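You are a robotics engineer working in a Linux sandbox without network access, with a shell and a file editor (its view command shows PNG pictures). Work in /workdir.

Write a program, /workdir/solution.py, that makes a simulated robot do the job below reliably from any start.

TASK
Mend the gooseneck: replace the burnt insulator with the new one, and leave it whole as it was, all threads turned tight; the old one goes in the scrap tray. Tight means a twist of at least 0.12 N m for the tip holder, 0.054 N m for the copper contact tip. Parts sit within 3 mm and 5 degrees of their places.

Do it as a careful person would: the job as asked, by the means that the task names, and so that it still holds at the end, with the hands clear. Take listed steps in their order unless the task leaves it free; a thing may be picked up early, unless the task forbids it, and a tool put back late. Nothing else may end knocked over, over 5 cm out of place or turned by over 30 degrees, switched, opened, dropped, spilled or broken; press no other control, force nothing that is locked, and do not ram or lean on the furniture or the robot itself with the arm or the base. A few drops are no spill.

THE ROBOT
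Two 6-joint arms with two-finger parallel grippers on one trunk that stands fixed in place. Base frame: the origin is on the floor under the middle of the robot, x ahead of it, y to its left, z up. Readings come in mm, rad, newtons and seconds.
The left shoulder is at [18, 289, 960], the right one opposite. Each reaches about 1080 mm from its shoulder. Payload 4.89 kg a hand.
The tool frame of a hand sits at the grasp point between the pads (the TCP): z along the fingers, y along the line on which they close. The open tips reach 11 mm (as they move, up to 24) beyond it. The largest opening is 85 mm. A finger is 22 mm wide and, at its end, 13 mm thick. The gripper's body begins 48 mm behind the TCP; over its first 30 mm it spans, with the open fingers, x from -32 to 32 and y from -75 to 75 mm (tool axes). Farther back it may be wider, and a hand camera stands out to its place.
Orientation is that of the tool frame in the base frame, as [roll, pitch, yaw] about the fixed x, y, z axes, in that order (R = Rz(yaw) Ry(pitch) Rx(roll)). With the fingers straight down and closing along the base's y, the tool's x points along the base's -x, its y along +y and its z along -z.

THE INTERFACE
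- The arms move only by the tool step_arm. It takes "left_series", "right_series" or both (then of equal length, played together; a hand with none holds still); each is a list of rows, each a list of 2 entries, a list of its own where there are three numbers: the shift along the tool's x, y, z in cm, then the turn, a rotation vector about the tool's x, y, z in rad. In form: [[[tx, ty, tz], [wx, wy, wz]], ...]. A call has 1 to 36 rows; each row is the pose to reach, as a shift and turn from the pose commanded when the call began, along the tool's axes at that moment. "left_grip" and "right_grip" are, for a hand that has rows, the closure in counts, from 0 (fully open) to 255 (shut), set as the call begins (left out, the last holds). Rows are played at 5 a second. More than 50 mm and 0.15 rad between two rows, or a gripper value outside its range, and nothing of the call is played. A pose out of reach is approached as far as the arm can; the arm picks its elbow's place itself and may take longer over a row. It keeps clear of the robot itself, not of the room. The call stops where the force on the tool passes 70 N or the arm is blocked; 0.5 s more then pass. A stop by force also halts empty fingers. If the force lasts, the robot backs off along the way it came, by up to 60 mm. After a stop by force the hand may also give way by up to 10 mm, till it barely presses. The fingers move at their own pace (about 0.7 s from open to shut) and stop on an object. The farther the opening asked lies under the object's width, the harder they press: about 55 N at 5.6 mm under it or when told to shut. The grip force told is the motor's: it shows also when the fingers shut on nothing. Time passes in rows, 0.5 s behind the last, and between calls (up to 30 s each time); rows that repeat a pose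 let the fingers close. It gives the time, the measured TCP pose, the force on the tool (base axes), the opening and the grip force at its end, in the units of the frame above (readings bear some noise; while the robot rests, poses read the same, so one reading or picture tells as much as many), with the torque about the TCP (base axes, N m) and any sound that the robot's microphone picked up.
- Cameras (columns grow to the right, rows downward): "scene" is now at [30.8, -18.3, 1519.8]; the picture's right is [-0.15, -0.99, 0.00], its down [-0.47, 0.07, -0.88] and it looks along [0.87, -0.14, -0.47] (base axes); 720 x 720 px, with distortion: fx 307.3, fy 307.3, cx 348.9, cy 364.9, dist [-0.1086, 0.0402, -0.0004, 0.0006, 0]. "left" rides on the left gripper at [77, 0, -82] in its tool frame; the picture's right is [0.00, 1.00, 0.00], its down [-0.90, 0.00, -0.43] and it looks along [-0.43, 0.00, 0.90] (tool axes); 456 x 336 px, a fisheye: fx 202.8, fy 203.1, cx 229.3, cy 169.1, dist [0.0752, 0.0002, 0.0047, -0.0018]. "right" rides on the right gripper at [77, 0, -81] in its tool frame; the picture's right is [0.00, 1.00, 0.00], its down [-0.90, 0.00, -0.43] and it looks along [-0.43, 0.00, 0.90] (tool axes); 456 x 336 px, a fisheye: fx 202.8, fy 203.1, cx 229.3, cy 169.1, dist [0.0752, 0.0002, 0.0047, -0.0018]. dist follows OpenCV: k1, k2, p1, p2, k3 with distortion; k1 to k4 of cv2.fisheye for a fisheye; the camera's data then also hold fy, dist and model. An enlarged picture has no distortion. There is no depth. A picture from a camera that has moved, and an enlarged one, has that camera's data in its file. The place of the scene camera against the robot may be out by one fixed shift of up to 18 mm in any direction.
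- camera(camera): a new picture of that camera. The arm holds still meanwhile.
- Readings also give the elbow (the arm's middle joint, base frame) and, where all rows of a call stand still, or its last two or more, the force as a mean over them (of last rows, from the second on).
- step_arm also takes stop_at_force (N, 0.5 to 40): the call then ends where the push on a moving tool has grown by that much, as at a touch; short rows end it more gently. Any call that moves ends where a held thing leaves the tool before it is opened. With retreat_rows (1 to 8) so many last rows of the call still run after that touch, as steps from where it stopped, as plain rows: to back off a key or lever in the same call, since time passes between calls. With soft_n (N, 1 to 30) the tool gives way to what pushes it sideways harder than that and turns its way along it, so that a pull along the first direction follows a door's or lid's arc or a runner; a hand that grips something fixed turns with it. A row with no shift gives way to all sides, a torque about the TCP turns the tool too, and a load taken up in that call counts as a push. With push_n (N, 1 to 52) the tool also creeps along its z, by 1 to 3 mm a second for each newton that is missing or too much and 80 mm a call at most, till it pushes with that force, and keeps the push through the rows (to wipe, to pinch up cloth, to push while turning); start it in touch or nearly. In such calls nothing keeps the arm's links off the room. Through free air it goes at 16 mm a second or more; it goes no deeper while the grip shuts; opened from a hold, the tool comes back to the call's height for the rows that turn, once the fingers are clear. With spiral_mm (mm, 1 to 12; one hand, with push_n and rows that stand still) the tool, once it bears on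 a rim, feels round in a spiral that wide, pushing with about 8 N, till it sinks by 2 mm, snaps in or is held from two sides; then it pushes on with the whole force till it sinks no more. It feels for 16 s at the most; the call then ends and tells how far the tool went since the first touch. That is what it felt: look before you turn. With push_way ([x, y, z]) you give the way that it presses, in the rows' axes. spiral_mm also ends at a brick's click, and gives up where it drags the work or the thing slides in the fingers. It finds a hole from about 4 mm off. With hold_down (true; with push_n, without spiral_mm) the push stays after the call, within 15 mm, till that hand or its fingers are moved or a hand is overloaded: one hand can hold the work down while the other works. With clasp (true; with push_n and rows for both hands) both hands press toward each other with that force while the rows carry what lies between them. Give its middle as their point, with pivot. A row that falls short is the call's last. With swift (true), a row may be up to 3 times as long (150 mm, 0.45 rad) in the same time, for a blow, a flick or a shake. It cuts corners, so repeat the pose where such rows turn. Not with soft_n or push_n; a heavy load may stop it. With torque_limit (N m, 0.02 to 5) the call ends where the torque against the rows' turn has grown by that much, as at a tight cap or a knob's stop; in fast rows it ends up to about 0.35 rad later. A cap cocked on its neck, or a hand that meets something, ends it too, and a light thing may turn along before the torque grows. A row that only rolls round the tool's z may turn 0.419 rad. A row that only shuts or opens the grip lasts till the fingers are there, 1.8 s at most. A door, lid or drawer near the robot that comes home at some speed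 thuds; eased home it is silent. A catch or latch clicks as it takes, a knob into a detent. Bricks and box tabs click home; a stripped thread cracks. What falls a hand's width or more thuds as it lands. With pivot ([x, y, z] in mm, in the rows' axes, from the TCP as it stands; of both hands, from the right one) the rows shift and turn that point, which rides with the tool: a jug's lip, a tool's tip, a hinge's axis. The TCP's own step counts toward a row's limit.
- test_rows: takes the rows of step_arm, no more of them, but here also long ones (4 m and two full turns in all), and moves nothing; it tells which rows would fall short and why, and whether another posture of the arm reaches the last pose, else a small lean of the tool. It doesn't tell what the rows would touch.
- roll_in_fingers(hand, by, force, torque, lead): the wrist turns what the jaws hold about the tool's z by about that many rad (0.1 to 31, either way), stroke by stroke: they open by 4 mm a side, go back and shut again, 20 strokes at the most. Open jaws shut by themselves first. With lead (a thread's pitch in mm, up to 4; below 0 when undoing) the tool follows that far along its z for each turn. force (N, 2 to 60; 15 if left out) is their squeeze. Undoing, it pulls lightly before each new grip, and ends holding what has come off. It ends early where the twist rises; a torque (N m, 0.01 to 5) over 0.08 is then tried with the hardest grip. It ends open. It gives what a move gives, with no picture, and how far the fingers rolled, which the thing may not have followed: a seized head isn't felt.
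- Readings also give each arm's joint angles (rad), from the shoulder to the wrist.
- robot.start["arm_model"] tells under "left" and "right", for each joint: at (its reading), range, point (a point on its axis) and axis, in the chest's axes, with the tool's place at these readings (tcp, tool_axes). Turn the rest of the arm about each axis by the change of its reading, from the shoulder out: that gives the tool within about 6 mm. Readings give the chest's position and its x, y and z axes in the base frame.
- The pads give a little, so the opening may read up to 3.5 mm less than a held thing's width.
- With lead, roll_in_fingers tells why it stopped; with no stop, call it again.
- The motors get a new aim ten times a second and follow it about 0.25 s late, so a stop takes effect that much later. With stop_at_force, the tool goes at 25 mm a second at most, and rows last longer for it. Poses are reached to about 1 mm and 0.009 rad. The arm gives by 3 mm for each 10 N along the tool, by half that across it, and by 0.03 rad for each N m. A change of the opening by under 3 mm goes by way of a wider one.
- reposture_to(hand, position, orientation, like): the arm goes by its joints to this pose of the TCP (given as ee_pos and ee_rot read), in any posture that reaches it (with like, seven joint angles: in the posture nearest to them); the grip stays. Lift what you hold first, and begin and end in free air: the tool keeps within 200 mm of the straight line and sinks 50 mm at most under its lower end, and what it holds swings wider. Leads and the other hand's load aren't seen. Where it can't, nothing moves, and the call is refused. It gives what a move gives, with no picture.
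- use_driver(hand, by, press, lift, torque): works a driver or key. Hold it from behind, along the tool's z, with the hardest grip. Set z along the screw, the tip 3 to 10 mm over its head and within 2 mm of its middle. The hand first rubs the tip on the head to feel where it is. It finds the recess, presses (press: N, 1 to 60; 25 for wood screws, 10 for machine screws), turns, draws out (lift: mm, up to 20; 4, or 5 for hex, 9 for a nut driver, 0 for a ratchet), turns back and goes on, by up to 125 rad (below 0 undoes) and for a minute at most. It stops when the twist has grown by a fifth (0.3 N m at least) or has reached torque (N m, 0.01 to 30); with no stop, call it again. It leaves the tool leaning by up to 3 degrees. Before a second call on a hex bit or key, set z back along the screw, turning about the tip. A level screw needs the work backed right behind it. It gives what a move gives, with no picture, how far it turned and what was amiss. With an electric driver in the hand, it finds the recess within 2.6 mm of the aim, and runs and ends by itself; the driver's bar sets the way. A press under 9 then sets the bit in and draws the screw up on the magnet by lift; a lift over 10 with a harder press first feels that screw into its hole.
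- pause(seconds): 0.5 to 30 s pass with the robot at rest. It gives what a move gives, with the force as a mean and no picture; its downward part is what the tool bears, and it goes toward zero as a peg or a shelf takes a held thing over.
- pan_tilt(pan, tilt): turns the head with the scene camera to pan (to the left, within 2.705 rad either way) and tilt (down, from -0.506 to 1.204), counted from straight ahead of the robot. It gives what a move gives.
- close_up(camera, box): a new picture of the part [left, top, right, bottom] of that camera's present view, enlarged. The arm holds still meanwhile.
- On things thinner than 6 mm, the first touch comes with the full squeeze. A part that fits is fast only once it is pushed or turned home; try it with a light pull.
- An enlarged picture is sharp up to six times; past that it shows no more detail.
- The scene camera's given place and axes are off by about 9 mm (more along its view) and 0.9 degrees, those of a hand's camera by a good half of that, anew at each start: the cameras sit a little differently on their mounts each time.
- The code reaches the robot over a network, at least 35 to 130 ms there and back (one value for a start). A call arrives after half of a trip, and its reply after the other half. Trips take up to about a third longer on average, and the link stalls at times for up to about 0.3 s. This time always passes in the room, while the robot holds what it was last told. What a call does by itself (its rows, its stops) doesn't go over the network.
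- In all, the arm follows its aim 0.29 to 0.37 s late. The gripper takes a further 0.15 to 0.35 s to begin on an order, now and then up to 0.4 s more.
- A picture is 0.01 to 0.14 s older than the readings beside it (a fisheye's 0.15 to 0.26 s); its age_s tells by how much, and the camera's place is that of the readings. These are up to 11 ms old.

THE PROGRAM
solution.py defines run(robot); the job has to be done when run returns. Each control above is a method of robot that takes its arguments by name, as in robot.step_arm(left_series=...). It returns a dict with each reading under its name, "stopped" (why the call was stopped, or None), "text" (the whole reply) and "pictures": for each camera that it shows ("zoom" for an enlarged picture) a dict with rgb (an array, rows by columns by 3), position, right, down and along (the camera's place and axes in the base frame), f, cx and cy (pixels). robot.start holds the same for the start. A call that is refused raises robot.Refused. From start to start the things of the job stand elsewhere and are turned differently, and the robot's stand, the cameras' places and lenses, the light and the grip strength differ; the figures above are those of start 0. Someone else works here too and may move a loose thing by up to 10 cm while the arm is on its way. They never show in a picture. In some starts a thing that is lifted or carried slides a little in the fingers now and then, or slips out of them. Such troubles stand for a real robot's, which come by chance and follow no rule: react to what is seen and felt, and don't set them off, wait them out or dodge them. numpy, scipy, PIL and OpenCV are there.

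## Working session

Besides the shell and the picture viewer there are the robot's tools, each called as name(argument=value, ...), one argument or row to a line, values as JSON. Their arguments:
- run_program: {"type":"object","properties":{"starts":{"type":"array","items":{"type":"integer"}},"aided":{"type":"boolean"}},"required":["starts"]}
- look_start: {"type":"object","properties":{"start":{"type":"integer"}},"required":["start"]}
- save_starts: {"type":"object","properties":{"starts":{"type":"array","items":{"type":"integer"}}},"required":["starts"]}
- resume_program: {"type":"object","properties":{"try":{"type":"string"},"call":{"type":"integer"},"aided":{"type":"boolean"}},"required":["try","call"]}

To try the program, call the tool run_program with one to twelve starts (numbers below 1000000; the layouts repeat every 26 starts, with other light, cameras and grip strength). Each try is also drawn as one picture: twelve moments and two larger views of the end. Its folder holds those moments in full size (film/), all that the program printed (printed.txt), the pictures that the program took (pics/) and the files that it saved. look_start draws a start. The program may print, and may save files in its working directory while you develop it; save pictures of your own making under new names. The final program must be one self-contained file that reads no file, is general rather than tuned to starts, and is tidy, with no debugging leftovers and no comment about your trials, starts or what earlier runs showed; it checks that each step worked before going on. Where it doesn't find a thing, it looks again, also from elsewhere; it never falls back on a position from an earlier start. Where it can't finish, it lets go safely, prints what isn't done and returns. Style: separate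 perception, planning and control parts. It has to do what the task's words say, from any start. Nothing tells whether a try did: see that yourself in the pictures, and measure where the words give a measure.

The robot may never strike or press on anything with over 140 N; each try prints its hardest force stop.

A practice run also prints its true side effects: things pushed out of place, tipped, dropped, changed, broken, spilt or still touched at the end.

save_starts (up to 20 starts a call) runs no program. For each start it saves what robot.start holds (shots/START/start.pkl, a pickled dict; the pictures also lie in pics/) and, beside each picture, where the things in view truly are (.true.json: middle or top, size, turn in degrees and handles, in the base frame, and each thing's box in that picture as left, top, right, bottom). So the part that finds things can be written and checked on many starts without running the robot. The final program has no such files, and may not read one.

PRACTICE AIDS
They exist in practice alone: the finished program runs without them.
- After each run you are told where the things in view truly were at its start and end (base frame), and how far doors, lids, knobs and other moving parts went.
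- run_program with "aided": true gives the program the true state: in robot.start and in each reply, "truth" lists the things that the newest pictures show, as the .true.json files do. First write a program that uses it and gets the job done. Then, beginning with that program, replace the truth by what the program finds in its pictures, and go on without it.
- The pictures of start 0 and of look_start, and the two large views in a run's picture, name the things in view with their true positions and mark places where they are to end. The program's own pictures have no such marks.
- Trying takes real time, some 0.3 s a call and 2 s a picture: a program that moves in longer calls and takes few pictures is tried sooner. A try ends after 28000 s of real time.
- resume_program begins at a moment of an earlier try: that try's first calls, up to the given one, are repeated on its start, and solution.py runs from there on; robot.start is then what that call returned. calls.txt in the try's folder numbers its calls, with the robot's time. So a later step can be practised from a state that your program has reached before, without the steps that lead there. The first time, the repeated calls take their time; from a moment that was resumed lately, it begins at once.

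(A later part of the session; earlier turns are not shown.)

```bash
cd /workdir/dev; cat src/3_perception*
```

```text
# ----------------------------------------------------------------------------
# Perception
# ----------------------------------------------------------------------------

SEEN = 0.4      # share of an outline that has to lie on edges for a thing to count as seen
SEAT_SPREAD = (4, 4, 8, 0.01, 0.01, 0.01)   # how far a camera may sit from where it is told


def told_frame(picture):
    return Pose(picture["position"], np.array([picture[key] for key in ("right", "down", "along")], float).T)


def tone(colours, wood):
    """Brightness, redness and blueness of colours against that of the bench."""
    ratio = np.log((colours + 4) / (wood + 4))
    return np.stack([ratio.mean(-1), ratio[..., 0] - ratio[..., 1], ratio[..., 2] - ratio[..., 1]], -1)


class Lens:
    """Maps points of a camera's frame to pixels, and pixels to rays."""

    def __init__(self, picture):
        self.size = np.array(picture["rgb"].shape[1::-1])
        self.focal = np.array([picture["f"], picture.get("fy", picture["f"])])
        self.centre = np.array([picture["cx"], picture["cy"]]) - 0.5
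        self.bend = [*picture["dist"][::-1], 1] if picture.get("model") == "fisheye" else None

    def _radius(self, angle):
        return np.tan(angle) if self.bend is None else angle * np.polyval(self.bend, angle ** 2)

    def project(self, local):
        aside = np.hypot(local[..., :1], local[..., 1:2]) + 1e-9
        angle = np.minimum(np.arctan2(aside, local[..., 2:]), 1.5)
        return local[..., :2] / aside * self._radius(angle) * self.focal + self.centre

    def ray(self, pixel):
        flat, angles = (pixel - self.centre) / self.focal, np.linspace(0, 1.5, 300)
        angle = np.interp(np.linalg.norm(flat), self._radius(angles), angles)
        return np.append(unit(flat) * math.sin(angle), math.cos(angle))


class Eye:
    """A hand camera, with what has been learnt of how it truly sits on the hand."""

    def __init__(self, picture, tool):
        self.lens, self.told = Lens(picture), tool.inverse() @ told_frame(picture)
        self.error = np.zeros(6)

    def corrected(self, told):
        return told @ Pose(self.error[:3], turn(self.error[3:]))

    def frame(self, tool):
        return self.corrected(tool @ self.told)

    def box_round(self, points, tool):
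        """The square of the wide picture that holds these points."""
        pixels = self.lens.project(self.frame(tool).to_local(points))
        low, high = pixels.min(0), pixels.max(0)
        half = np.clip((high - low).max() / 2 + 8, 38, self.lens.size.min() / 2)
        centre = np.clip((low + high) / 2, half, self.lens.size - half)
        return [int(value) for value in (*(centre - half), *(centre + half))]


class View:
    """One picture of a hand camera."""

    DIRECTIONS = 12

    def __init__(self, picture, eye, tool, opening):
        self.eye, self.tool, self.opening = eye, tool, opening
        self.lens, self.told = Lens(picture), told_frame(picture)
        self.rgb = cv2.GaussianBlur(np.float32(picture["rgb"]), (0, 0), 1.0)

    @property
    def camera(self):
        return self.eye.corrected(self.told)

    def project(self, points):
        return self.lens.project(self.camera.to_local(points))

    def grain(self, point):
        """The size of a pixel at a point, in mm."""
        return self.camera.to_local(point)[2] / self.lens.focal[0]

    def cell(self, pixels):
        whole = np.clip(np.rint(pixels), 0, self.lens.size - 1).astype(int)
        return whole[..., 1], whole[..., 0]

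    def colours(self, points):
        return self.rgb[self.cell(self.project(points))]

    def sees(self, points):
        """Which points are in the picture and not behind the hand."""
        pixels, eye = self.project(points), self.tool.to_local(self.camera.origin)
        boxes = finger_boxes(self.opening)
        way = (self.tool.to_local(points) - eye)[..., None, None, :] + 1e-9
        cuts = (np.concatenate([boxes, boxes * (1, -1, 1)]) - eye) / way
        enter, leave = cuts.min(-2).max(-1), cuts.max(-2).min(-1)
        hidden = ((enter < leave) & (enter > 0) & (enter < 0.97)).any(-1)
        framed = ((pixels > 1) & (pixels < self.lens.size - 2)).all(-1)
        return framed & ~hidden & (unit(self.camera.to_local(points))[..., 2] > 0.52)

    @cached_property
    def _nearest_edges(self):
        """For each direction and pixel, where the nearest sharp edge of that direction is."""
        light = cv2.GaussianBlur(self.rgb.mean(2), (0, 0), 4)[..., None] + 25
        dx, dy = (cv2.Sobel(self.rgb, cv2.CV_32F, *order, scale=1 / 8) / light for order in ((1, 0), (0, 1)))
        xx, yy, xy = (dx * dx).sum(2), (dy * dy).sum(2), (dx * dy).sum(2)
        strength = np.sqrt((xx + yy + np.hypot(xx - yy, 2 * xy)) / 2)
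        angle = np.arctan2(2 * xy, xx - yy) / 2
        (rows, cols), nx, ny = np.indices(strength.shape, np.float32), np.cos(angle), np.sin(angle)
        ahead, behind, far_ahead, far_behind = (
            cv2.remap(strength, cols + k * nx, rows + k * ny, cv2.INTER_LINEAR) for k in (1, -1, 3, -3))
        floor = max(0.016, 3 * np.percentile(strength, 25))
        sharp = (strength - (far_ahead + far_behind) / 2 > floor) | (strength > 6 * floor)
        ridge = sharp & (strength > ahead) & (strength >= behind)
        offset = (ahead - behind) / (2 * (2 * strength - ahead - behind) + 1e-9)
        exact = np.dstack([cols + offset * nx, rows + offset * ny])
        nearest = np.full((self.DIRECTIONS, *exact.shape), -1e4, np.float32)
        for k in range(self.DIRECTIONS):
            edge = ridge & (abs(np.sin(angle - k * math.pi / self.DIRECTIONS)) < 0.33)
            if edge.any():
                labels = cv2.distanceTransformWithLabels(np.uint8(~edge), cv2.DIST_L2, 3,
                                                         labelType=cv2.DIST_LABEL_PIXEL)[1]
                nearest[k] = exact[edge][labels - 1]
        return nearest

    def to_edges(self, pixels, normals):
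        """The steps from pixels to the nearest edges that face like `normals`."""
        direction = np.rint(np.arctan2(normals[:, 1], normals[:, 0]) * self.DIRECTIONS / math.pi).astype(int)
        return self._nearest_edges[(direction % self.DIRECTIONS, *self.cell(pixels))] - pixels

    def outline(self, shape, pose):
        """The shape's own points on the edges that show, with their pixels and normals."""
        points, tangents = shape.edges(pose.to_local(self.camera.origin))
        shown = self.sees(pose.to_world(points))
        points, tangents = points[shown], tangents[shown]
        pixels = self.project(pose.to_world(points))
        along = self.project(pose.to_world(points + 0.01 * tangents)) - pixels
        return points, pixels, unit(along[:, ::-1] * (1, -1))

    def agreement(self, shape, pose, shifts=np.zeros((1, 3)), reach=0.0):
        """For each shift of the pose, the share of the outline that lies within reach of edges."""
        points, _, normals = self.outline(shape, pose)
        if len(points) < 20:
            return np.zeros(len(shifts))
        every, grain = len(points) * len(shifts) // 600_000 + 1, self.grain(pose.to_world(shape.middle))
        pixels = self.project(pose.to_world(points[::every]) + shifts[:, None])
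        gaps = (self.to_edges(pixels, normals[::every]) ** 2).sum(-1)
        return np.clip(1 - gaps / max(2.0, max(reach, 0.6) / grain) ** 2, 0, 1).mean(1)


def agreement(views, shape, pose, *scanned):
    return np.mean([view.agreement(shape, pose, *scanned) for view in views], 0)


def refine(views, shape, place, start, spread, expected=None):
    """Fit the numbers that `place` turns into the shape's pose, to the edges of the views."""
    numbers, spread = np.array(start, float), np.array(spread, float)
    expected = numbers.copy() if expected is None else expected
    for reach in (2.0, 1.4, 1.0, 0.8, 0.6, 0.6):
        pose, matrix, pull = place(numbers), np.eye(len(spread)), (expected - numbers) / spread
        for view, (points, pixels, normals) in [(view, view.outline(shape, pose)) for view in views]:
            moved = [view.project(place(numbers + nudge).to_world(points)) for nudge in np.diag(spread * 1e-3)]
            slopes = ((moved - pixels) * normals).sum(-1) * 1e3
            steps, grain = view.to_edges(pixels, normals), view.grain(place(numbers).to_world(shape.middle))
            weights = np.clip(1 - (steps ** 2).sum(1) / (reach * max(4.0, 1.3 / grain)) ** 2, 0, 1) ** 2
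            weights /= 25 * max(0.5, 0.3 / grain) ** 2      # neighbouring points err together
            matrix += slopes * weights @ slopes.T
            pull += slopes @ (weights * (steps * normals).sum(1))
        numbers += spread * np.linalg.solve(matrix, pull)
    place(numbers)
    return numbers


def adjust(views, shape, pose, spread, axes=np.eye(3)):
    """The pose, shifted along and turned about `axes` by about `spread`, to fit the edges."""
    def place(numbers):
        return pose.turned(axes @ numbers[3:], pose.to_world(shape.middle)).shifted(axes @ numbers[:3])
    return place(refine(views, shape, place, np.zeros(6), spread))


def scan(views, shape, guesses, shifts, reach):
    """The best fitting of all guessed poses under all shifts."""
    poses = [guess.spun(spin) for guess in guesses for spin in shape.spins]
    scores = np.array([agreement(views, shape, pose, shifts, reach) for pose in poses])
    pose, shift = np.unravel_index(scores.argmax(), scores.shape)
    return poses[pose].shifted(shifts[shift])


def blue_rays(view):
    """The directions in which a wide picture shows blue patches, the largest first."""
    shade = tone(view.rgb, np.median(view.rgb[view.rgb.max(2) > 20], 0))
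    _, _, stats, centres = cv2.connectedComponentsWithStats(np.uint8((shade[..., 1] < -0.3) & (shade[..., 2] > 0.1)))
    areas = stats[:, cv2.CC_STAT_AREA]
    return [view.camera.axes @ view.lens.ray(centres[k]) for k in np.argsort(-areas)[:5] if k and areas[k] > 150]


def blue_spots(view, others):
    """Places where the view and another one both show something blue."""
    for other in others:
        for first, second in itertools.product(blue_rays(view), blue_rays(other)):
            baseline = other.camera.origin - view.camera.origin
            depths = np.linalg.lstsq(np.c_[first, -second], baseline, rcond=None)[0]
            miss = np.linalg.norm(np.c_[first, -second] @ depths - baseline)
            if miss < 25 and 150 < depths[0] < 900:
                yield view.camera.origin + depths[0] * first


def find_neck(view, spot):
    """The rough pose of the neck whose blue foot is at this spot, if it is there."""
    middle = PLATE.middle + 15 * UP
    guesses = [Pose.upright(spot - turn(UP * yaw) @ middle, yaw) for yaw in np.arange(0, math.tau, 0.1)]
    pose = scan([view], WHOLE_NECK, guesses, lattice(span(30, 5), span(30, 5), span(20, 20)), 7)
    guesses = [pose.turned(UP * yaw, pose.to_world(middle)) for yaw in span(0.06, 0.03)]
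    pose = scan([view], WHOLE_NECK, guesses, lattice(span(10, 2), span(10, 2), span(15, 5)), 3)
    pose = adjust([view], WHOLE_NECK, pose, (5, 5, 10, 0.01, 0.01, 0.05))
    return Pose.upright(pose.origin, pose.yaw) if view.agreement(WHOLE_NECK, pose)[0] > SEEN * 0.75 else None


def calibrate(views, neck, neck_spread):
    """Learn how the views' camera sits, along with the neck's pose; None if they do not fit."""
    eye, marks = views[0].eye, WHOLE_NECK.skin[::20]
    expected, spread = np.r_[neck.origin, neck.yaw, np.zeros(6)], np.r_[neck_spread, SEAT_SPREAD]

    def place(numbers):
        eye.error = numbers[4:]
        return Pose.upright(numbers[:3], numbers[3])

    def apparent(view):
        shifts = lattice(span(24, 2), span(24, 2), span(16, 8)) @ view.camera.axes.T
        pose = scan([view], WHOLE_NECK, [neck], shifts, 3.5)
        return view.project(adjust([view], WHOLE_NECK, pose, (5, 5, 5, 0.02, 0.02, 0.02)).to_world(marks))

    def misfit(numbers):
        points = place(numbers).to_world(marks)
        errors = [(view.project(points) - pixels).ravel() / 4 for view, pixels in zip(views, seen)]
        return np.concatenate([*errors, (numbers - expected) / spread])

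    seen = [apparent(view) for view in views]
    numbers = least_squares(misfit, expected, x_scale=spread, loss="soft_l1").x
    for _ in range(2):
        numbers = refine(views, WHOLE_NECK, place, numbers, spread, expected)
    neck = place(numbers)
    return neck if agreement(views, WHOLE_NECK, neck)[0] > SEEN else None


class BenchMap:
    """The bench round the neck as from above, merged from wide pictures."""

    CELL = 4.0

    def __init__(self, views, neck):
        rows, cols = span(400, self.CELL), span(600, self.CELL)
        self.cells = (neck.origin + lattice(rows, cols, [0])).reshape(len(rows), len(cols), 3)
        round_neck, tones = apart(self.cells, neck.origin) < 220, []
        for view in views:
            colours, shown = view.colours(self.cells), view.sees(self.cells)
            if (shown & round_neck).sum() > 3000:
                shade = tone(colours, np.median(colours[shown & round_neck], 0))
                tones.append(np.ma.array(shade, mask=np.repeat(~shown[..., None], 3, 2)))
        merged = np.ma.median(np.ma.stack(tones), 0)
        self.bright, self.red, self.blue = np.moveaxis(np.float32(merged.filled(0)), 2, 0)
        self.known = ~np.ma.getmaskarray(merged)[..., 0]
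        edges = [Pose.upright(neck.origin, yaw) for yaw in span(0.4, 0.02)]
        edge = scan(views[:2], BENCH_EDGE, edges, lattice(np.arange(-390, -90, 2), [0], [0]), 8)
        self.inland = edge.to_local(self.cells)[..., 0]
        self.plain = (abs(self.red) < 0.2) & (abs(self.blue - self.red) < 0.22) & (self.bright > -0.5)
        free = cv2.medianBlur(np.uint8(self.plain & self.known & (self.inland > 0)), 3)
        self.elbow_room = cv2.distanceTransform(np.pad(free, 1), cv2.DIST_L2, 5)[1:-1, 1:-1] * self.CELL

    def index(self, points):
        whole = np.rint((points - self.cells[0, 0])[..., :2] / self.CELL).astype(int)
        return tuple(np.moveaxis(np.clip(whole, 0, np.array(self.known.shape) - 1), -1, 0))

    def _patch(self, mask, half, yaws, open_behind=False):
        """The pose of a rectangle that the mask fills, with plain bench round it; None if there is none."""
        side = span(np.hypot(*half) + 20, self.CELL)
        mask, best, pose = np.float32(mask & self.known & (self.inland > 0)), 0.25, None
        for yaw in yaws:
            local = (lattice(side, side, [0]) @ turn(UP * yaw)).reshape(len(side), -1, 3)
            beyond = (abs(local[..., :2]) - half).max(-1)
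            inside, rim = beyond < 0, (beyond > 4) & (beyond < 18) & ~(open_behind & (local[..., 0] > 0))
            filled, clear = (cv2.filter2D(image, -1, kernel / kernel.sum(), borderType=cv2.BORDER_CONSTANT)
                             for image, kernel in ((mask, inside), (self.plain * (1 - mask), rim)))
            score = filled * clear
            if score.max() > best:
                best, pose = score.max(), Pose.upright(self.cells.reshape(-1, 3)[score.argmax()], yaw)
        return pose

    def block(self):
        return self._patch((self.bright < -0.45) & (abs(self.red) < 0.3), BLOCK.half + 4, span(math.pi / 2, 0.1))

    def tray(self):
        return self._patch(self.red > 0.35, (75, 75), [0])

    def leaflet(self):
        pose = self._patch(self._white(), (16, 230), span(0.7, 0.02), open_behind=True)
        return pose and pose @ Pose((-16, 0, 0))

    def white_spot(self):
        return self._patch(self._white(), (14, 14), [0])

    def _white(self):
        return (self.blue - self.red > 0.08) & (self.bright > -0.1) & (self.red > -0.3)


def find_fixture(views, shape, guess, distance):
    """The pose of a flat thing on the bench within some distance of a guess, or None."""
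    side = span(distance, 4)
    pose = scan(views, shape, [guess.spun(yaw) for yaw in span(math.pi / 2, 0.06)], lattice(side, side, [0]), 6)
    pose = adjust(views, shape, pose, (3, 3, 0.2, 1e-4, 1e-4, 0.05))
    return pose if agreement(views, shape, pose)[0] > SEEN * 0.75 else None


def resting_poses(part, tilts):
    """The part at these tilts from upright, its middle over the origin and its lowest point level with it."""
    for tilt in tilts:
        headings = np.arange(0, math.tau, math.pi / 12 if math.sin(tilt) > 0.5 else math.pi / 4)
        for heading in headings if math.sin(tilt) > 0.01 else [0]:
            axes = turn(UP * heading) @ turn((0, tilt, 0))
            if not part.two_way or axes[2, 2] + 1e-3 * math.sin(heading + 0.01) > 0:
                middle, lowest = axes @ part.shape.middle, (part.shape.skin @ axes.T)[:, 2].min()
                yield Pose((-middle[0], -middle[1], -lowest), axes)


def candidates(views, part, ground, tilts):
    """Rough poses in which the part may rest on some of the ground points, the likeliest first."""
    ground, found = ground[views[0].sees(ground + UP * part.shape.radius)], []
    if len(ground) == 0:
        return []
    centre = ground.mean(0)
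    for rest in resting_poses(part, tilts):
        scores = agreement(views, part.shape, rest.shifted(centre), ground - centre, 2.5)
        for _ in range(2):
            found.append((scores.max(), rest.shifted(ground[scores.argmax()])))
            scores[apart(ground, ground[scores.argmax()]) < part.width] = 0
    return [pose for _, pose in sorted(found, key=lambda entry: -entry[0])]


def has_tint(view, part, pose, wood):
    """Whether the picture has the part's colour where the part would be."""
    points = pose.to_world(part.shape.middle + 0.8 * (part.shape.skin - part.shape.middle))
    points = points[view.sees(points)]
    if len(points) < 10:
        return False
    shade = tone(view.colours(points), wood)
    tint = (np.percentile(shade[:, 0], 70), *np.median(shade[:, 1:], 0))
    return bool(np.all(np.greater(tint, part.tint[0]) & np.less(tint, part.tint[1])))


def find_near(views, part, guess, distance):
    """The pose of a resting part within some distance of a guess, and how well it fits."""
    side, flat = span(distance, 0.8), abs(guess.axis[2]) > 0.999
    pose = scan(views, part.shape, [guess], lattice(side, side, [0]), 1.2)
    height, tilt = 3.0 if len(views) > 1 else 0.2, 1e-4 if flat else 0.1
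    for _ in range(1 if flat else 2):
        pose = adjust(views, part.shape, pose, (2, 2, height, tilt, tilt, 0.2))
    if not flat and abs(pose.axis[2]) > 0.995:
        level = turn(np.cross(pose.axis, UP * np.sign(pose.axis[2]))) @ pose.axes
        return find_near(views, part, Pose(pose.origin, level), 2)
    return pose, agreement(views, part.shape, pose)[0]


def best_fit(views, part, guesses):
    """The best pose that any of the first few guesses leads to, and how well it fits."""
    fits = [find_near(views, part, guess, 2.5) for guess in guesses[:6]]
    return max(fits, key=lambda fit: fit[1], default=(None, 0.0))


def find_on_axis(views, part, low, rise):
    """The part's pose when it sits up to `rise` above the pose `low`, and how well it fits there."""
    shifts, tilt = lattice(span(0.7, 0.7), span(0.7, 0.7), np.arange(-3, rise, 0.8)), part.shape.length / 1400
    guesses = [low.turned(vector, low.origin) for vector in lattice(span(tilt, 0.03), span(tilt, 0.03), [0])]
    pose = scan(views, part.shape, guesses, shifts, 1.0)
    pose = adjust(views, part.shape, pose, (0.4, 0.4, 2, tilt / 4, tilt / 4, 0.2))
    return pose, agreement(views, part.shape, pose)[0]


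def find_in_hand(view, part, hold):
    """The part's pose in the tool frame: `hold`, unless it is plainly seen to have slid or tipped."""
    shape, expected = part.shape, view.tool @ hold
    slides = np.arange(-min(shape.length, 35), shape.length / 4, 0.7)[:, None] * UP
    spread = (0.5, 0.5, 2, 0.01, 0.05, 0.2)
    kept = adjust([view], shape, scan([view], shape, [expected], np.zeros((1, 3)), 1.0), spread, view.tool.axes)
    slid = adjust([view], shape, scan([view], shape, [expected], slides, 1.0), spread, view.tool.axes)
    kept_fit, slid_fit = (view.agreement(shape, pose)[0] for pose in (kept, slid))
    pose = slid if slid_fit > kept_fit + 0.1 else kept
    moved = np.linalg.norm(pose.origin - expected.origin) > 2 or pose.axis @ expected.axis < math.cos(0.06)
    return view.tool.inverse() @ pose if moved and max(kept_fit, slid_fit) > SEEN else hold
```

```bash
cd /workdir/dev; cat src/4_planning*
```

```text
# ----------------------------------------------------------------------------
# Planning
# ----------------------------------------------------------------------------

HOVER = 45.0        # height over the bench at which the hand passes small things
WRIST_ROLL = 2.9    # how far the wrist may roll either way
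FLAT = math.pi / 3  # from one spanner flat to the next
LEANS = np.arange(-16, 10) * 0.07   # less far towards the camera, which would meet the bench
REST = np.array([400, 0, 210])      # where an idle hand waits, from its shoulder


class Room:
    """What is known of the bench and of where each thing is."""

    def __init__(self):
        self.neck = self.map = self.leaflet = None
        self.fixtures = {}      # the poses of the block and the tray, by their shapes
        self.places = {}        # the poses of the parts

    def set_neck(self, neck):
        self.neck = neck
        self.places.update({part: self.seat(part) for part in (BURNT, *OVER_INSULATOR)})

    def seat(self, part, rise=0.0):
        return self.neck.shifted(UP * (part.seat + rise))

    def mouth(self, part):
        """Where the part's foot is when it just leaves the neck."""
        return self.neck.origin + UP * part.mouth

    def rise(self, part, pose):
        """How far above its seat the part is when in that pose."""
        return pose.origin[2] - self.seat(part).origin[2]

    def on_neck(self, part):
        pose = self.places.get(part)
        return (pose is not None and apart(pose.origin, self.neck.origin) < 6
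                and -10 < self.rise(part, pose) < part.mouth - part.seat + 1)

    def in_tray(self, part):
        middle = self.fixtures[TRAY].to_local(self.places[part].to_world(part.shape.middle))
        return TRAY.covers(middle, -10) and middle[2] < TRAY.height

    def grounded(self, points):
        """The points, dropped on to what is under them."""
        points = np.array(points, float)
        points[..., 2] = self.neck.origin[2]
        poses = {PLATE: self.neck, **self.fixtures}
        for shape, height in ((PLATE, PLATE_TOP), (BLOCK, BLOCK.height), (TRAY, TRAY_FLOOR)):
            if shape in poses:
                points[..., 2] += height * shape.covers(poses[shape].to_local(points))
        return points

    def dropped(self, part, pose):
        """The part's pose, lowered on to what is under it."""
        ground = self.grounded(pose.to_world(part.shape.middle))[2]
        return pose.shifted(UP * (ground - pose.to_world(part.shape.skin)[:, 2].min()))

    def other_parts(self, part):
        """Points on the surface of each part that is off the neck, but this one."""
        return {other: pose.to_world(other.shape.skin) for other, pose in self.places.items()
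                if other is not part and not self.on_neck(other)}

    def neighbours(self, part):
        """The loose parts that are close to this one, the closest first."""
        skin = self.places[part].to_world(part.shape.skin)
        gaps = {other: distances(skin, cloud).min() for other, cloud in self.other_parts(part).items()}
        return [other for other in sorted(gaps, key=gaps.get) if gaps[other] < max(30, other.shape.length / 2)]

    def obstacles(self, without=None):
        """Points on the surfaces of everything that stands on the bench."""
        clouds = [self.neck.to_world(BARE_NECK)]
        clouds += [pose.to_world(shape.skin) for shape, pose in self.fixtures.items()]
        clouds += [pose.to_world(part.shape.skin) for part, pose in self.places.items() if part is not without]
        clouds += [self.leaflet.to_world(LEAFLET)] if self.leaflet else []
        return np.concatenate(clouds)

    def open_ground(self, part, points):
        """Those of the points, grounded, where the part could have come to rest."""
        points = self.grounded(points)
        possible = self.map.inland[self.map.index(points)] > -4
        if self.leaflet:
            behind, along, _ = self.leaflet.to_local(points).T
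            possible &= (behind < 5) | (abs(along) > 230)
        for cloud in self.other_parts(part).values():
            possible &= distances(points, cloud) > 4
        return points[possible]

    def free_spots(self, part):
        """Spots with room round them to stand the part on, those before and beside the neck first."""
        spots = self.open_ground(part, self.map.cells[::3, ::3][self.map.elbow_room[::3, ::3] > 40])
        for other, pose in self.places.items():
            if other is not part:
                gap = 110 if NOZZLE in (part, other) or self.on_neck(other) else 65
                spots = spots[apart(spots, pose.to_world(other.shape.middle)) > gap]
        near_edge = np.maximum(0, 110 - self.map.inland[self.map.index(spots)])
        behind = np.maximum(0, spots[:, 0] - self.neck.origin[0])
        return spots[np.argsort(apart(spots, self.neck.origin) + 3 * near_edge + 3 * behind)]

    def search_spots(self, around):
        """Spots that cover the bench, each with a turn of the hand to look from; the nearest first."""
        spots = self.neck.origin + lattice(np.arange(-110, 260, 170), span(520, 170), [0])
        looks = [(spot, side) for spot in (self.grounded(around), *spots) for side in (0.0, 1.8, -1.8)]
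        return sorted(looks, key=lambda look: apart(look[0], around) + 140 * abs(look[1]) + 100 * (look[1] < 0))


def distances(points, cloud):
    """The level distance from each point to the nearest point of a cloud."""
    return KDTree(cloud[:, :2]).query(points[:, :2])[0]


def shortest_way(stops, is_open):
    """The stops that lead from the first one to the second by open legs; None if there are none."""
    queue, reached = [(0.0, 0.0, 0, [])], set()
    while queue:
        _, cost, index, way = heapq.heappop(queue)
        if index in reached or way and not is_open(stops[way[-1]], stops[index]):
            continue
        if index == 1:
            return [stops[k] for k in (*way[1:], index)]
        reached.add(index)
        for k in set(range(len(stops))) - reached:
            further = cost + stops[index].effort(stops[k]) + 30
            heapq.heappush(queue, (further + stops[k].effort(stops[1]), further, k, [*way, index]))
    return None


@dataclass(frozen=True)
class Load:
    """A part in the fingers."""

    part: Part
    hold: Pose          # its pose in the tool frame
    square: bool        # whether it was taken standing, so that the fingers are clear of its foot

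    @property
    def endwise(self):
        """Whether the fingers press on its two ends."""
        return abs(self.hold.axis[1]) > 0.7

    @property
    def width(self):
        return self.part.shape.length if self.endwise else self.part.width

    @property
    def standing_lean(self):
        """The lean of the hand at which the part is upright."""
        return math.atan2(-self.hold.axis[0], -self.hold.axis[2])

    @property
    def resting_lean(self):
        """The lean at which it is put down: upright if the hand leans so far, or else on its side or head."""
        leans = (wrapped(self.standing_lean + quarters * math.pi / 2) for quarters in (0, 1, -1, 2))
        return 0.0 if self.endwise else next(lean for lean in leans if LEANS[0] - 0.05 < lean < LEANS[-1] + 0.05)

    @property
    def turns_left(self):
        """How many quarter turns it will still be from upright once it is put down."""
        quarters = 1 if self.endwise else round(abs(wrapped(self.standing_lean - self.resting_lean)) / (math.pi / 2))
        return quarters % 2 if self.part.two_way else quarters

    @property
    def bite(self):
        """How far within the edges of the pads it is touched."""
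        length = self.part.shape.length
        heights = np.array([length / 2]) if self.endwise else np.linspace(1, length - 1, 30)
        x, _, z = self.hold.to_world(heights[:, None] * UP).T
        return np.minimum(PAD - abs(x), FINGERTIP - z).max()

    def standing(self, foot, yaw):
        return Stance.carrying(self.hold.origin, foot, yaw, self.standing_lean)

    def resting(self, spot, yaw):
        """The stance at which the part or a fingertip touches the ground at that spot."""
        stance = Stance.carrying(self.hold.to_world(self.part.shape.middle), spot, yaw, self.resting_lean)
        points = [*self.hold.to_world(self.part.shape.skin), *FINGERTIP_CORNERS]
        return stance.shifted(UP * (spot[2] - stance.pose.to_world(points)[:, 2].min()))


@dataclass(frozen=True)
class Grasp:
    hover: Stance
    stance: Stance
    opening: float
    load: Load


def lift_over(part):
    """How far the hand rises from a part on the bench to be clear of it."""
    return max(HOVER, part.shape.length - part.grip + 14)


def gripping(part, pose, yaw, lean, ground=-math.inf, offset=0.0):
    """The stance that takes a part in that pose, `offset` beyond its usual place, and the load that it makes."""
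    corner, (heading, closing, _) = PAD * abs(math.sin(lean)), turn(UP * yaw).T
    if pose.axis[2] > 0.75:
        point = pose.to_world(UP * (part.grip + corner))
    else:
        point = pose.to_world(part.shape.middle if abs(pose.axis @ closing) > 0.7 else UP * part.waist) - 5 * UP
    point[2] = max(point[2], ground + corner + 1.2)
    stance = Stance.carrying(UP * FINGERTIP, point + offset * heading, yaw, lean)
    return stance, Load(part, stance.pose.inverse() @ pose, pose.axis[2] > 0.995 and not offset)


class Planner:
    """Chooses stances and routes for one arm."""

    TO_WRIST, WRIST_LINK, SIDE_STEP, WRIST_RADIUS, STRETCH = 242.0, 100.0, 134.0, 62.0, 814.0

    def __init__(self, room, shoulder):
        self.room, self.shoulder = room, shoulder
        self.inward = -math.copysign(1, shoulder[1])
        self.idle_hand = shoulder * (1, -1, 1) + REST
        self.failures = []      # the stances at which taking a part did not work

    def ahead(self, point):
        """The heading of the arm when its wrist is over that point."""
        way = point - self.shoulder
        side_step = self.SIDE_STEP / max(apart(point, self.shoulder), self.SIDE_STEP)
        return math.atan2(way[1], way[0]) - self.inward * math.asin(side_step)

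    def roll_left(self, stance, way):
        """How far the upright hand can still turn to the left (way 1) or to the right (way -1)."""
        return WRIST_ROLL - way * (stance.yaw - self.ahead(stance.position))

    def wrist_joints(self, stance):
        """The middles of the three wrist joints, or None if the stance is out of reach."""
        tool = stance.pose
        last = tool.origin - self.TO_WRIST * tool.axis
        heading = self.ahead(last)
        across = np.array([-math.sin(heading), math.cos(heading), 0])
        link = unit(np.cross(tool.axis, across))
        middle = last - self.WRIST_LINK * link
        roll = stance.yaw - heading
        roll += wrapped(math.atan2(-link @ tool.axes[:, 1], -link @ tool.axes[:, 0]) - roll)
        planar = middle - self.inward * self.SIDE_STEP * across
        joints = np.array([last, middle, planar])
        reached = np.linalg.norm(planar - self.shoulder) < self.STRETCH and abs(roll) < WRIST_ROLL + 0.08
        return joints if reached and apart(joints, self.idle_hand).min() > 240 else None

    def clearance(self, stance, opening, cloud, load=None):
        """How far hand, wrist and load stay from the obstacles and the bench; negative out of reach."""
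        joints, tool, bench = self.wrist_joints(stance), stance.pose, self.room.neck.origin[2]
        if joints is None:
            return -99.0
        boxes = np.concatenate([finger_boxes(opening), BODY_BOXES])
        padding = np.array([2.5, 3] + [6] * (len(boxes) - 2))
        local = tool.to_local(cloud)
        local[:, 1] = abs(local[:, 1])
        local = local[(abs(local + 80 * UP) < (140, 115, 160)).all(1), None]
        outside = np.maximum(0, np.maximum(boxes[:, 0] - local, local - boxes[:, 1]))
        lowest = tool.origin[2] + (boxes * tool.axes[2]).min(1).sum(1)
        gaps = [(np.linalg.norm(outside, axis=2) - padding).min(initial=30), (lowest[1:] - padding[1:]).min() - bench,
                np.linalg.norm(cloud[::3, None] - joints, axis=2).min() - self.WRIST_RADIUS,
                joints[:, 2].min() - self.WRIST_RADIUS - bench]
        if load:
            shape, (x, y, z) = load.part.shape, (tool @ load.hold).to_local(cloud).T
            beside, beyond = np.hypot(x, y) - shape.radius, abs(z - shape.length / 2) - shape.length / 2
            gaps.append(np.hypot(np.maximum(0, beside), np.maximum(0, beyond)).min() - 0.5)
        return min(gaps)

    def passable(self, start, end, opening, cloud, margin):
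        """Whether a short straight rise of the hand keeps that margin from all that is not under it."""
        cloud = cloud[cloud[:, 2] > start.pose.to_world(FINGERTIP_CORNERS)[:, 2].min() - 0.7]
        shares = (0, 1, 0.5, 0.25, 0.75)
        return all(self.clearance(start.toward(end, share), opening, cloud) >= margin for share in shares)

    def yaws(self, point):
        """The yaws that the wrist allows over a point, the easiest first."""
        return self.ahead(point) + np.array(sorted(span(WRIST_ROLL, math.pi / 12), key=abs))

    def route(self, start, goal, opening, load):
        """The stops of a short way that keeps clear of everything known."""
        if self.room.neck is None:
            return [goal]
        cloud = self.room.obstacles(load and load.part)
        ends = [(end, max(-6, self.clearance(end, opening, cloud, load))) for end in (start, goal)]

        def clear(stance, margin):
            wanted = min(margin, *(gap - 1 + 0.2 * stance.gap(end)[0] for end, gap in ends))
            return self.clearance(stance, opening, cloud, load) > wanted

        def open_leg(here, there, margin):
            shares = np.linspace(0, 1, int(here.effort(there) / 12) + 2)[1:]
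            return all(clear(here.toward(there, share), margin) for share in (*shares[::4], *shares))

        if open_leg(start, goal, 22):
            return [goal]
        crossings = self.room.neck.origin + lattice((-220, -110, 0, 110), span(260, 130), (100, 170, 240, 320))
        halts = [end.shifted(UP * rise) for end in (start, goal) for rise in (15, 30, 60, 100, 140, 175, 210)]
        halts += [end.shifted(-back * end.pose.axis) for end in (start, goal) for back in (40, 90)]
        halts += [replace(end, position=crossing) for end in (start, goal) for crossing in crossings]
        for margin in (22, 12, 3):
            stops = [start, goal, *(halt for halt in halts if clear(halt, margin))]
            way = shortest_way(stops, lambda here, there: open_leg(here, there, margin))
            if way:
                return way
        raise Trouble("there is no clear way for the arm")

    def lookout(self, point, distance, side=0.0, lean=0.0, size=20.0, opening=WIDE_OPEN):
        """A stance that aims the hand at a thing of that size with nothing in the camera's way, or None."""
        cloud = self.room.obstacles()
        screens, yaw = cloud[np.linalg.norm(cloud - point, axis=1) > size], self.ahead(point) + side
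        attitudes = sorted(itertools.product(self.yaws(point), LEANS[abs(LEANS) < 0.7]),
                           key=lambda attitude: abs(attitude[0] - yaw) + 3 * abs(attitude[1] - lean))
        for attitude in attitudes:
            stance = Stance.carrying(UP * distance, point, *attitude)
            if self.clearance(stance, opening, cloud) > 10:
                sight = unit(stance.pose.to_world(CAMERA) - point)
                depth = np.maximum(0, (screens - point) @ sight)
                if np.linalg.norm(screens - point - depth[:, None] * sight, axis=1).min() > 9:
                    return stance
        return None

    def _grips(self, part, pose, leans, offsets):
        """Every (strain, stance, load) from which a part in that pose could be lifted."""
        middle = pose.to_world(part.shape.middle)
        ground = max(self.room.grounded(middle)[2], pose.to_world(part.shape.skin)[:, 2].min() - 4)
        flipped = pose @ Pose(2 * part.shape.middle, turn((math.pi, 0, 0)))
        yaws = self.yaws(middle)
        if abs(pose.axis[2]) < 0.995:
            step = math.pi / 2 if abs(pose.axis[2]) < 0.25 and part is not NOZZLE else math.pi
            yaws = math.atan2(pose.axis[1], pose.axis[0]) + span(math.tau, step)
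        ways_up = [pose, flipped] if part.two_way else [pose]
        ways_up = [way_up for way_up in ways_up if way_up.axis[2] > -0.75] or ways_up
        for way_up, yaw, lean, offset in itertools.product(ways_up, yaws, leans, offsets):
            stance, load = gripping(part, way_up, yaw, lean, ground, offset)
            if load.bite > 2:
                strain = sum((angle / (0.6 if angle > 0 else 1.0)) ** 2 for angle in (lean, load.resting_lean))
                strain += 8 * abs(lean - part.lean) * load.square + 10 * (load.turns_left + load.endwise)
                strain += abs(offset) + 5 * max(0, 3.5 - load.bite)
                strain += 25 * sum(stance.effort(failure) < 35 for failure in self.failures)
                yield strain + 0.1 * abs(yaw - self.ahead(middle)), stance, load

    def grasp(self, part, makeshift=True):
        """How to take a resting part, or None.  A makeshift hold may only serve to move it into the open."""
        cloud, pose = self.room.obstacles(part), self.room.places[part]
        approaches = ((0, 3, 18, True), (2, 0, 12, True), (4, 0, 12, False), (16, -2, 7, True), (18, -2, 7, False))
        for leans, offsets, most in [(LEANS, [0], 10)] + makeshift * [(LEANS[1::3], span(14, 3.5), math.inf)]:
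            options = itertools.product(self._grips(part, pose, leans, offsets), approaches)
            for grip, approach in sorted(options, key=lambda option: option[0][0] + option[1][0]):
                (strain, stance, load), (risk, margin, play, straight_down) = grip, approach
                way = UP if straight_down else -stance.pose.axis
                hover = stance.shifted(way / way[2] * lift_over(part))
                if strain + risk < most and self.passable(stance, hover, load.width + play, cloud, margin):
                    return Grasp(hover, stance, load.width + play, load)
        return None

    def neck_grasp(self, part):
        """How to take a part that sits on the neck, with the wrist ready to undo a thread."""
        pose = self.room.places[part]
        yaw = self.ahead(pose.origin)
        if part.tight:
            yaw += (self.room.neck.yaw + part.flats - yaw + WRIST_ROLL) % FLAT - WRIST_ROLL
        stance, load = gripping(part, pose, yaw, part.lean)
        return Grasp(self.over_neck(load, yaw), stance, part.width + 12, load)

    def over_neck(self, load, yaw):
        """The stance at which both the load and, had they let go of it, the fingers are clear of the neck."""
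        part = load.part
        rise = max(part.mouth - part.seat + 10, part.shape.length - part.grip + 5)
        return load.standing(self.room.seat(part, rise).origin, yaw)

    def fitting_yaw(self, load):
        """The yaw at which the load, as it is held, can be fitted to the neck, or None."""
        part, neck = load.part, self.room.neck.origin
        if not load.square or part.tight and (abs(load.standing_lean) > 0.04 or abs(load.hold.origin[0]) > 2):
            return None
        cloud = self.room.obstacles(part)
        cloud = cloud[apart(cloud, neck) > 15]
        for yaw in [self.ahead(neck) + WRIST_ROLL - 0.1] if part.tight else self.yaws(neck):
            seated = load.standing(self.room.seat(part).origin, yaw)
            if self.passable(seated, self.over_neck(load, yaw), part.width + 12, cloud, 0):
                return yaw
        return None

    def setting_yaws(self, load, spot, margin=3.0):
        """The yaws at which the load can be put down on that spot, the easiest first."""
        cloud, part = self.room.obstacles(load.part), load.part
        for yaw in self.yaws(spot):
            stance = load.resting(spot, yaw)
            if self.passable(stance, stance.shifted(UP * lift_over(part)), load.width + 14, cloud, margin):
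                yield yaw

    def takes_easily(self, part, pose):
        """Whether a part in that pose could be taken just as it is best held, or best stood up."""
        cloud, attitudes = self.room.obstacles(part), [(yaw, part.lean) for yaw in self.yaws(pose.origin)[:13]]
        if abs(pose.axis[2]) < 0.5:
            attitudes = [(yaw, 0.49) for yaw, _ in attitudes if turn(UP * yaw)[:, 0] @ pose.axis < -0.95]
        stances = (gripping(part, pose, *attitude, self.room.neck.origin[2])[0] for attitude in attitudes)
        return any(self.passable(stance, stance.shifted(UP * (lift_over(part) + 20)), part.width + 18, cloud, 12)
                   for stance in stances)

    def parking(self, load, taker):
        """A spot and a yaw to put the load down at, from where the planner `taker` can take it."""
        for spot in self.room.free_spots(load.part):
            for yaw in itertools.islice(self.setting_yaws(load, spot), None if load.turns_left == 1 else 1):
                if taker.takes_easily(load.part, load.resting(spot, yaw).pose @ load.hold):
                    return spot, yaw
        raise Trouble("there is no free spot on the bench")
```

```bash
cd /workdir/dev; cat src/5_control*
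```

```text
# ----------------------------------------------------------------------------
# Control
# ----------------------------------------------------------------------------

class Link:
    """The robot and its latest readings."""

    def __init__(self, robot):
        self.robot, self.readings = robot, dict(robot.start)
        self.at_rest = True

    def call(self, name, **arguments):
        try:
            reply = getattr(self.robot, name)(**arguments)
        except self.robot.Refused as refusal:
            raise Trouble(f"the robot refused: {refusal}") from refusal
        self.readings.update(reply)
        self.at_rest = name != "step_arm"
        return reply


class Arm:
    """One arm with its gripper and its camera."""

    STILL = (np.zeros(3), np.zeros(3))

    def __init__(self, link, side, room):
        self.link, self.side, self.load = link, side, None
        start = link.robot.start
        shoulder = start["chest position"] + np.dot(start["arm_model"][side]["point"][0], start["chest axes"])
        self.planner, self.eye = Planner(room, shoulder), Eye(start["pictures"][side], self.tool)
        self.rest = Stance(shoulder + REST, 0.0)
        self._resync()

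    def read(self, name):
        return self.link.readings[f"{self.side}_{name}"]

    @property
    def tool(self):
        return Pose(self.read("ee_pos"), Rotation.from_euler("xyz", self.read("ee_rot")).as_matrix())

    @property
    def opening(self):
        return self.read("opening")

    @property
    def holding(self):
        return self.opening > (0.7 * self.load.width if self.load else 3) and self.read("gripper_force") > 5

    @property
    def carried(self):
        """The pose of the load."""
        return self.tool @ self.load.hold

    def _resync(self):
        """Take the measured pose as the commanded one, as the robot does after a stop."""
        self.commanded, joints = self.tool, self.read("joint angles")
        x, y, z = self.commanded.axes.T
        roughly = self.planner.inward * (joints[0] - joints[6])
        yaw = roughly + wrapped(math.atan2(-y[0], y[1]) - roughly)
        self.aim = Stance(self.commanded.origin, yaw, math.atan2(-x[2], -z[2]))

    def _play(self, rows, end, expected_stop=None, **options):
        """Play rows that lead to the stance `end`; True if they ended early in the expected way."""
        series = [[(np.asarray(shift) / 10).tolist(), np.asarray(twist).tolist()] for shift, twist in rows]
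        reply = self.link.call("step_arm", **{f"{self.side}_series": series}, **options)
        stop, fell_short = reply["stopped"], "out of reach" in reply["text"]
        self.aim, self.commanded = end, end.pose
        if stop or fell_short or "soft_n" in options or "push_n" in options:
            self._resync()
        if self.load and not self.holding:
            raise Trouble("it slipped out of the fingers")
        if stop and (expected_stop is None or expected_stop not in stop):
            raise Trouble(stop)
        if fell_short and not stop and self.aim.effort(end) > 20:
            raise Trouble("the arm fell short of its goal")
        return bool(stop)

    def _follow(self, stances, **options):
        steps = [self.commanded.inverse() @ stance.pose for stance in stances]
        rows = [(step.origin, Rotation.from_matrix(step.axes).as_rotvec()) for step in steps]
        shift, twist = rows[0]
        lead_in = np.linspace(0, 1, math.ceil(np.linalg.norm(twist) / 0.14) + 1)[1:-1]
        rows = [(share * shift, share * twist) for share in lead_in] + rows
        return self._play(rows, stances[-1], "as much as was asked", **options)

    def move(self, goal, pace=40.0, **options):
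        """Go straight to a stance at `pace` mm a row, slowing at the end; True if a touch ended the move."""
        distance, angle = self.aim.gap(goal)
        longest = 1 / max(1, distance / pace, angle / 0.13)
        shares, step = [1.0], min(longest, 3 / max(3, distance))
        while shares[0] - step > 1e-6:
            shares.insert(0, shares[0] - step)
            step = min(longest, 2.2 * step)
        stances = [self.aim.toward(goal, share) for share in shares]
        return any(self._follow(stances[k:k + 22], **options) for k in range(0, len(stances), 22))

    def travel(self, goal, opening=None):
        """Go to a stance round everything that is known, the empty fingers at that opening."""
        if opening is not None and not self.load and abs(opening - self.opening) > 3:
            self.set_fingers(opening)
        for stop in self.planner.route(self.aim, goal, self.opening, self.load):
            self.move(stop, 20 if self.load else 40)

    def settle(self, goal):
        """Take out the last error of position."""
        if self.aim.gap(goal)[1] > 0.01:
            self.move(goal, 6)
        for gain in (1, 0.7, 0.7, 0.7):
            error = self.tool.origin - goal.position
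            if abs(error).max() < 0.6:
                return
            self._follow([self.aim.shifted(-gain * error)])

    def descend(self, goal):
        """Move down into a narrow place, making sure that nothing is met."""
        if self.move(goal, 6, stop_at_force=5):
            raise Trouble("the hand met something on its way down")
        self.settle(goal)

    def touch_down(self, stance, doubt):
        """Lower the hand until it feels the ground that is expected at that stance; False if it does not."""
        return (self.move(stance.shifted(UP * 4), 6, stop_at_force=3)
                or self.move(stance.shifted(-UP * doubt), 1.2, stop_at_force=2.5))

    def press(self, force):
        """Push straight down with that force, feeling round for the way in."""
        way = (self.commanded.axes.T @ -UP).tolist()
        self._play([self.STILL] * 3, self.aim, "", push_n=force, spiral_mm=3, push_way=way)

    def roll(self, angle, rise=0.0, rate=0.41, **options):
        """Turn the upright hand to the left by that angle as it rises; True if a twist ended the move."""
        shares = np.linspace(0, 1, math.ceil(abs(angle) / rate) + 1)[1:]
        end = Stance(self.aim.position + UP * rise, self.aim.yaw + angle, self.aim.lean)
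        return self._play([(-UP * rise * share, -UP * angle * share) for share in shares], end,
                          "the torque grew", **options)

    def twist(self):
        """The mean twist with which the hand turns to the right."""
        return np.mean([self.link.call("pause", seconds=0.5)[f"{self.side}_torque"][2] for _ in range(5)])

    def comes_free(self):
        """Pull lightly at the load; it is left raised a little if it follows."""
        start, height = self.aim, self.tool.origin[2]
        if not self.move(start.shifted(UP * 6), 1.5, stop_at_force=5) and self.tool.origin[2] > height + 4:
            return True
        self.move(start)
        return False

    def set_fingers(self, opening):
        counts = int(np.clip(round((WIDE_OPEN - opening) * 3), 0, 255))
        self._follow([self.aim], **{f"{self.side}_grip": counts})

    def take_hold(self, load):
        self.set_fingers(0 if load.part.entry else load.width - 7)
        if not self.holding or not 0.7 * load.width < self.opening < 1.17 * load.width + 1.5:
            raise Trouble("the fingers did not close on it")
        self.load = load

    def release(self, play=12.0):
        width, self.load = self.load.width, None
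        self.set_fingers(width + play)

    def look(self, points=None):
        """A wide picture, or one enlarged round these points."""
        if not self.link.at_rest:
            self.link.call("pause", seconds=0.5)
        if points is None:
            picture = self.link.call("camera", camera=self.side)["pictures"][self.side]
        else:
            box = self.eye.box_round(points, self.tool)
            picture = self.link.call("close_up", camera=self.side, box=box)["pictures"]["zoom"]
        return View(picture, self.eye, self.tool, self.opening)

    def check_hold(self):
        """See whether the load has slid in the fingers, and allow for it."""
        part, skin = self.load.part, self.carried.to_world(self.load.part.shape.skin)
        view = self.look(np.concatenate([skin, skin - UP * min(part.shape.length / 2, 30)]))
        self.load = replace(self.load, hold=find_in_hand(view, part, self.load.hold))


def surroundings(point, half):
    return point + lattice((-half, half), (-half, half), [0])


class Scout:
    """Moves the cameras about to keep the knowledge of the room true."""

    SURVEY_PLACES = ((600, -330, 1150), (620, -130, 1130), (560, 40, 1180), (560, -520, 1180), (450, -250, 1280))
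    SIDES_AND_LEANS = ((0, 0.6), (1.6, 0.35), (2.6, -0.35), (0, 0.15), (-1.5, 0.35), (-2.6, -0.2))

    def __init__(self, room, right, left):
        self.room, self.right, self.left = room, right, left

    def use(self, arm):
        """Make way for an arm by sending the other one to rest."""
        other = self.left if arm is self.right else self.right
        if other.aim.gap(other.rest)[0] > 20:
            other.travel(other.rest)
        return arm

    def nearer(self, point):
        """The arm that has the shorter way to a point; the right one, which does the fitting, if both are near."""
        return self.right if point[1] < 100 else self.left

    def survey(self):
        """Find the neck, calibrate both cameras on it, and map the bench."""
        wide = self._find_neck(self.use(self.right))
        self._chart(wide)
        views = self._views_of_neck(self.right, 165, self.SIDES_AND_LEANS, wide)
        self._calibrate(views, (10, 10, 15, 0.05))
        self._chart(wide)
        self._feel_bench_height(self.right)
        self._calibrate(views, (3, 3, 0.1, 0.02))
        views = self._views_of_neck(self.use(self.left), 230, ((0, 0.6), (1.2, 0.35), (-1.2, 0.35)), wide)
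        self._calibrate(views, (1e-3, 1e-3, 1e-3, 1e-5))
        self._chart(wide)
        self.find_fixture(self.left, TRAY)

    def _find_neck(self, arm):
        wide = []
        for place in self.SURVEY_PLACES:
            arm.travel(Stance(np.array(place, float), 0.0, 0.1), WIDE_OPEN)
            wide.append(arm.look())
            for spot in blue_spots(wide[-1], wide[:-1]):
                neck = find_neck(arm.look(surroundings(spot, 170)), spot)
                if neck:
                    self.room.set_neck(neck)
                    return wide
        raise Trouble("the neck is not in sight")

    def _chart(self, wide):
        room = self.room
        room.map = BenchMap(wide, room.neck)
        room.leaflet = room.map.leaflet()
        for shape, rough in ((BLOCK, room.map.block()), (TRAY, room.map.tray())):
            if rough:
                room.fixtures[shape] = rough

    def _views_of_neck(self, arm, distance, sides_and_leans, wide):
        """Enlarged views of the neck from several sides; a wide view from each is added to `wide`."""
        views, neck = [], self.room.neck
        for side, lean in sides_and_leans:
            stance = arm.planner.lookout(neck.origin + 100 * UP, distance, side, lean, size=250)
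            if stance:
                arm.travel(stance, WIDE_OPEN)
                views.append(arm.look(neck.to_world(WHOLE_NECK.skin)))
                wide.append(arm.look())
        return views

    def _calibrate(self, views, neck_spread):
        neck = calibrate(views, self.room.neck, neck_spread) if views else None
        if neck is None:
            raise Trouble("the neck's outline does not fit the pictures")
        self.room.set_neck(neck)

    def _feel_bench_height(self, arm):
        """Touch the block's top with shut fingers, as pictures tell heights least well."""
        top = self.find_fixture(arm, BLOCK).to_world(UP * BLOCK.height)
        top[2] = self.room.neck.origin[2] + BLOCK.height
        touching = Stance(top + FINGERTIP * UP, arm.planner.ahead(top))
        arm.travel(touching.shifted(UP * 20), 0)
        if not arm.touch_down(touching.shifted(UP * 3), 10):
            raise Trouble("the block was not felt")
        self.room.set_neck(self.room.neck.shifted(UP * (arm.tool.origin - touching.position)[2]))
        arm.move(touching.shifted(UP * HOVER))

    def find_fixture(self, arm, shape):
        """Look where the block or the tray is now."""
        guess = self.room.fixtures.get(shape)
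        if guess is None:
            raise Trouble("the block or the scrap tray is not in sight")
        for distance, doubt, side in ((120, 40, 0.0), (250, 120, 0.0), (250, 120, 1.6)):
            stance = arm.planner.lookout(guess.origin, distance, side, size=90)
            if stance:
                arm.travel(stance)
                view = arm.look(surroundings(guess.origin, shape.half.max() + doubt))
                pose = find_fixture([view], shape, guess, doubt)
                if pose:
                    self.room.fixtures[shape] = pose
                    return pose
        raise Trouble("the block or the scrap tray is not where it was")

    def see(self, arm, part, doubt):
        """Look from where the hand is, at a part that should be near its known place."""
        guess = self.room.places[part]
        skin = guess.to_world(part.shape.skin)
        view = arm.look(np.concatenate([skin + corner for corner in surroundings(0, doubt)]))
        pose, fit = find_near([view], part, guess, doubt)
        if fit < SEEN * (1 if pose.axis[2] > 0.99 else 0.75):
            raise Trouble("it is not where it was")
        self.room.places[part] = pose
        return pose

    def see_on_neck(self, part, from_here=False):
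        """Whether the part is on the neck, seen from up to three sides; notes how high it sits."""
        arm, seat, views = self.use(self.right), self.room.seat(part), []
        room_above = part.mouth - part.seat + 3
        skin = seat.to_world(part.shape.skin)
        for side in ([None] if from_here else []) + [0.0, 1.2, -1.2]:
            if side is not None:
                top = seat.origin + UP * part.shape.length
                stance = arm.planner.lookout(top, 75, side, 0.42, size=100, opening=50)
                if stance is None:
                    continue
                arm.travel(stance, 50)
            views.append(arm.look(np.concatenate([skin, skin + UP * min(room_above, 35)])))
            pose, fit = find_on_axis(views, part, seat, room_above)
            rise = self.room.rise(part, pose)
            seated = rise < 2 and pose.axis[2] > math.cos(0.07)
            if fit > SEEN + 0.05 and (seated or len(views) > 1):
                self.room.places[part] = self.room.seat(part, 0.0 if seated else max(rise, 0.1))
                return True
        return False

    def search(self, part):
        """Look for a part, first where it was last known and then farther and from other sides."""
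        room = self.room
        last = room.places.pop(part, None) or room.map.white_spot() or room.neck
        if apart(last.origin, room.neck.origin) < 50 and room.rise(part, last) > -10 and self.see_on_neck(part):
            return
        for spot, side in room.search_spots(last.origin):
            ground = room.open_ground(part, spot + lattice(span(104, 2), span(104, 2), [0]))
            arm = self.nearer(spot)
            stance = arm.planner.lookout(spot, 230, side, size=130) if len(ground) > 1000 else None
            if stance:
                self.use(arm).travel(stance, WIDE_OPEN)
                pose, fit = self._likeliest([arm.look(surroundings(spot, 125))], part, ground, (0, 90, 180))
                if fit > SEEN * 0.75 and self._confirm(arm, part, pose.to_world(part.shape.middle)):
                    return
        raise Lost(f"the {part.name} is nowhere to be seen")

    def _likeliest(self, views, part, ground, tilts):
        """The best pose for the part over these ground points that has its colour too, and how well it fits."""
        guesses = candidates(views, part, ground, np.radians(tilts))
        for view in views:
            bench = self.room.map.cells[self.room.map.elbow_room > 8]
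            wood = view.colours(bench[view.sees(bench)] if view.sees(bench).sum() > 20 else ground)
            guesses = [pose for pose in guesses if has_tint(view, part, pose, np.median(wood, 0))]
        return best_fit(views, part, guesses)

    def _confirm(self, arm, part, middle):
        """Take a close look from two sides at something that may be the part."""
        views, size = [], part.shape.length / 2 + 20
        for side in (-0.9, 0.9):
            stance = arm.planner.lookout(middle, 80 + size, side, 0.15, size=size, opening=60)
            if stance:
                arm.travel(stance, 60)
                views.append(arm.look(surroundings(middle, size + 20)))
        if not views:
            return False
        ground = self.room.open_ground(part, middle + lattice(span(18, 2), span(18, 2), [0]))
        rises = (0, 7, 14, -TIP_SHANK) if part is TIP else (0, 7, 14)
        ground = np.concatenate([ground + UP * rise for rise in rises])
        pose, fit = self._likeliest(views, part, ground, (0, 20, 70, 90, 110, 180))
        if fit > SEEN:
            self.room.places[part] = pose
        return fit > SEEN
```

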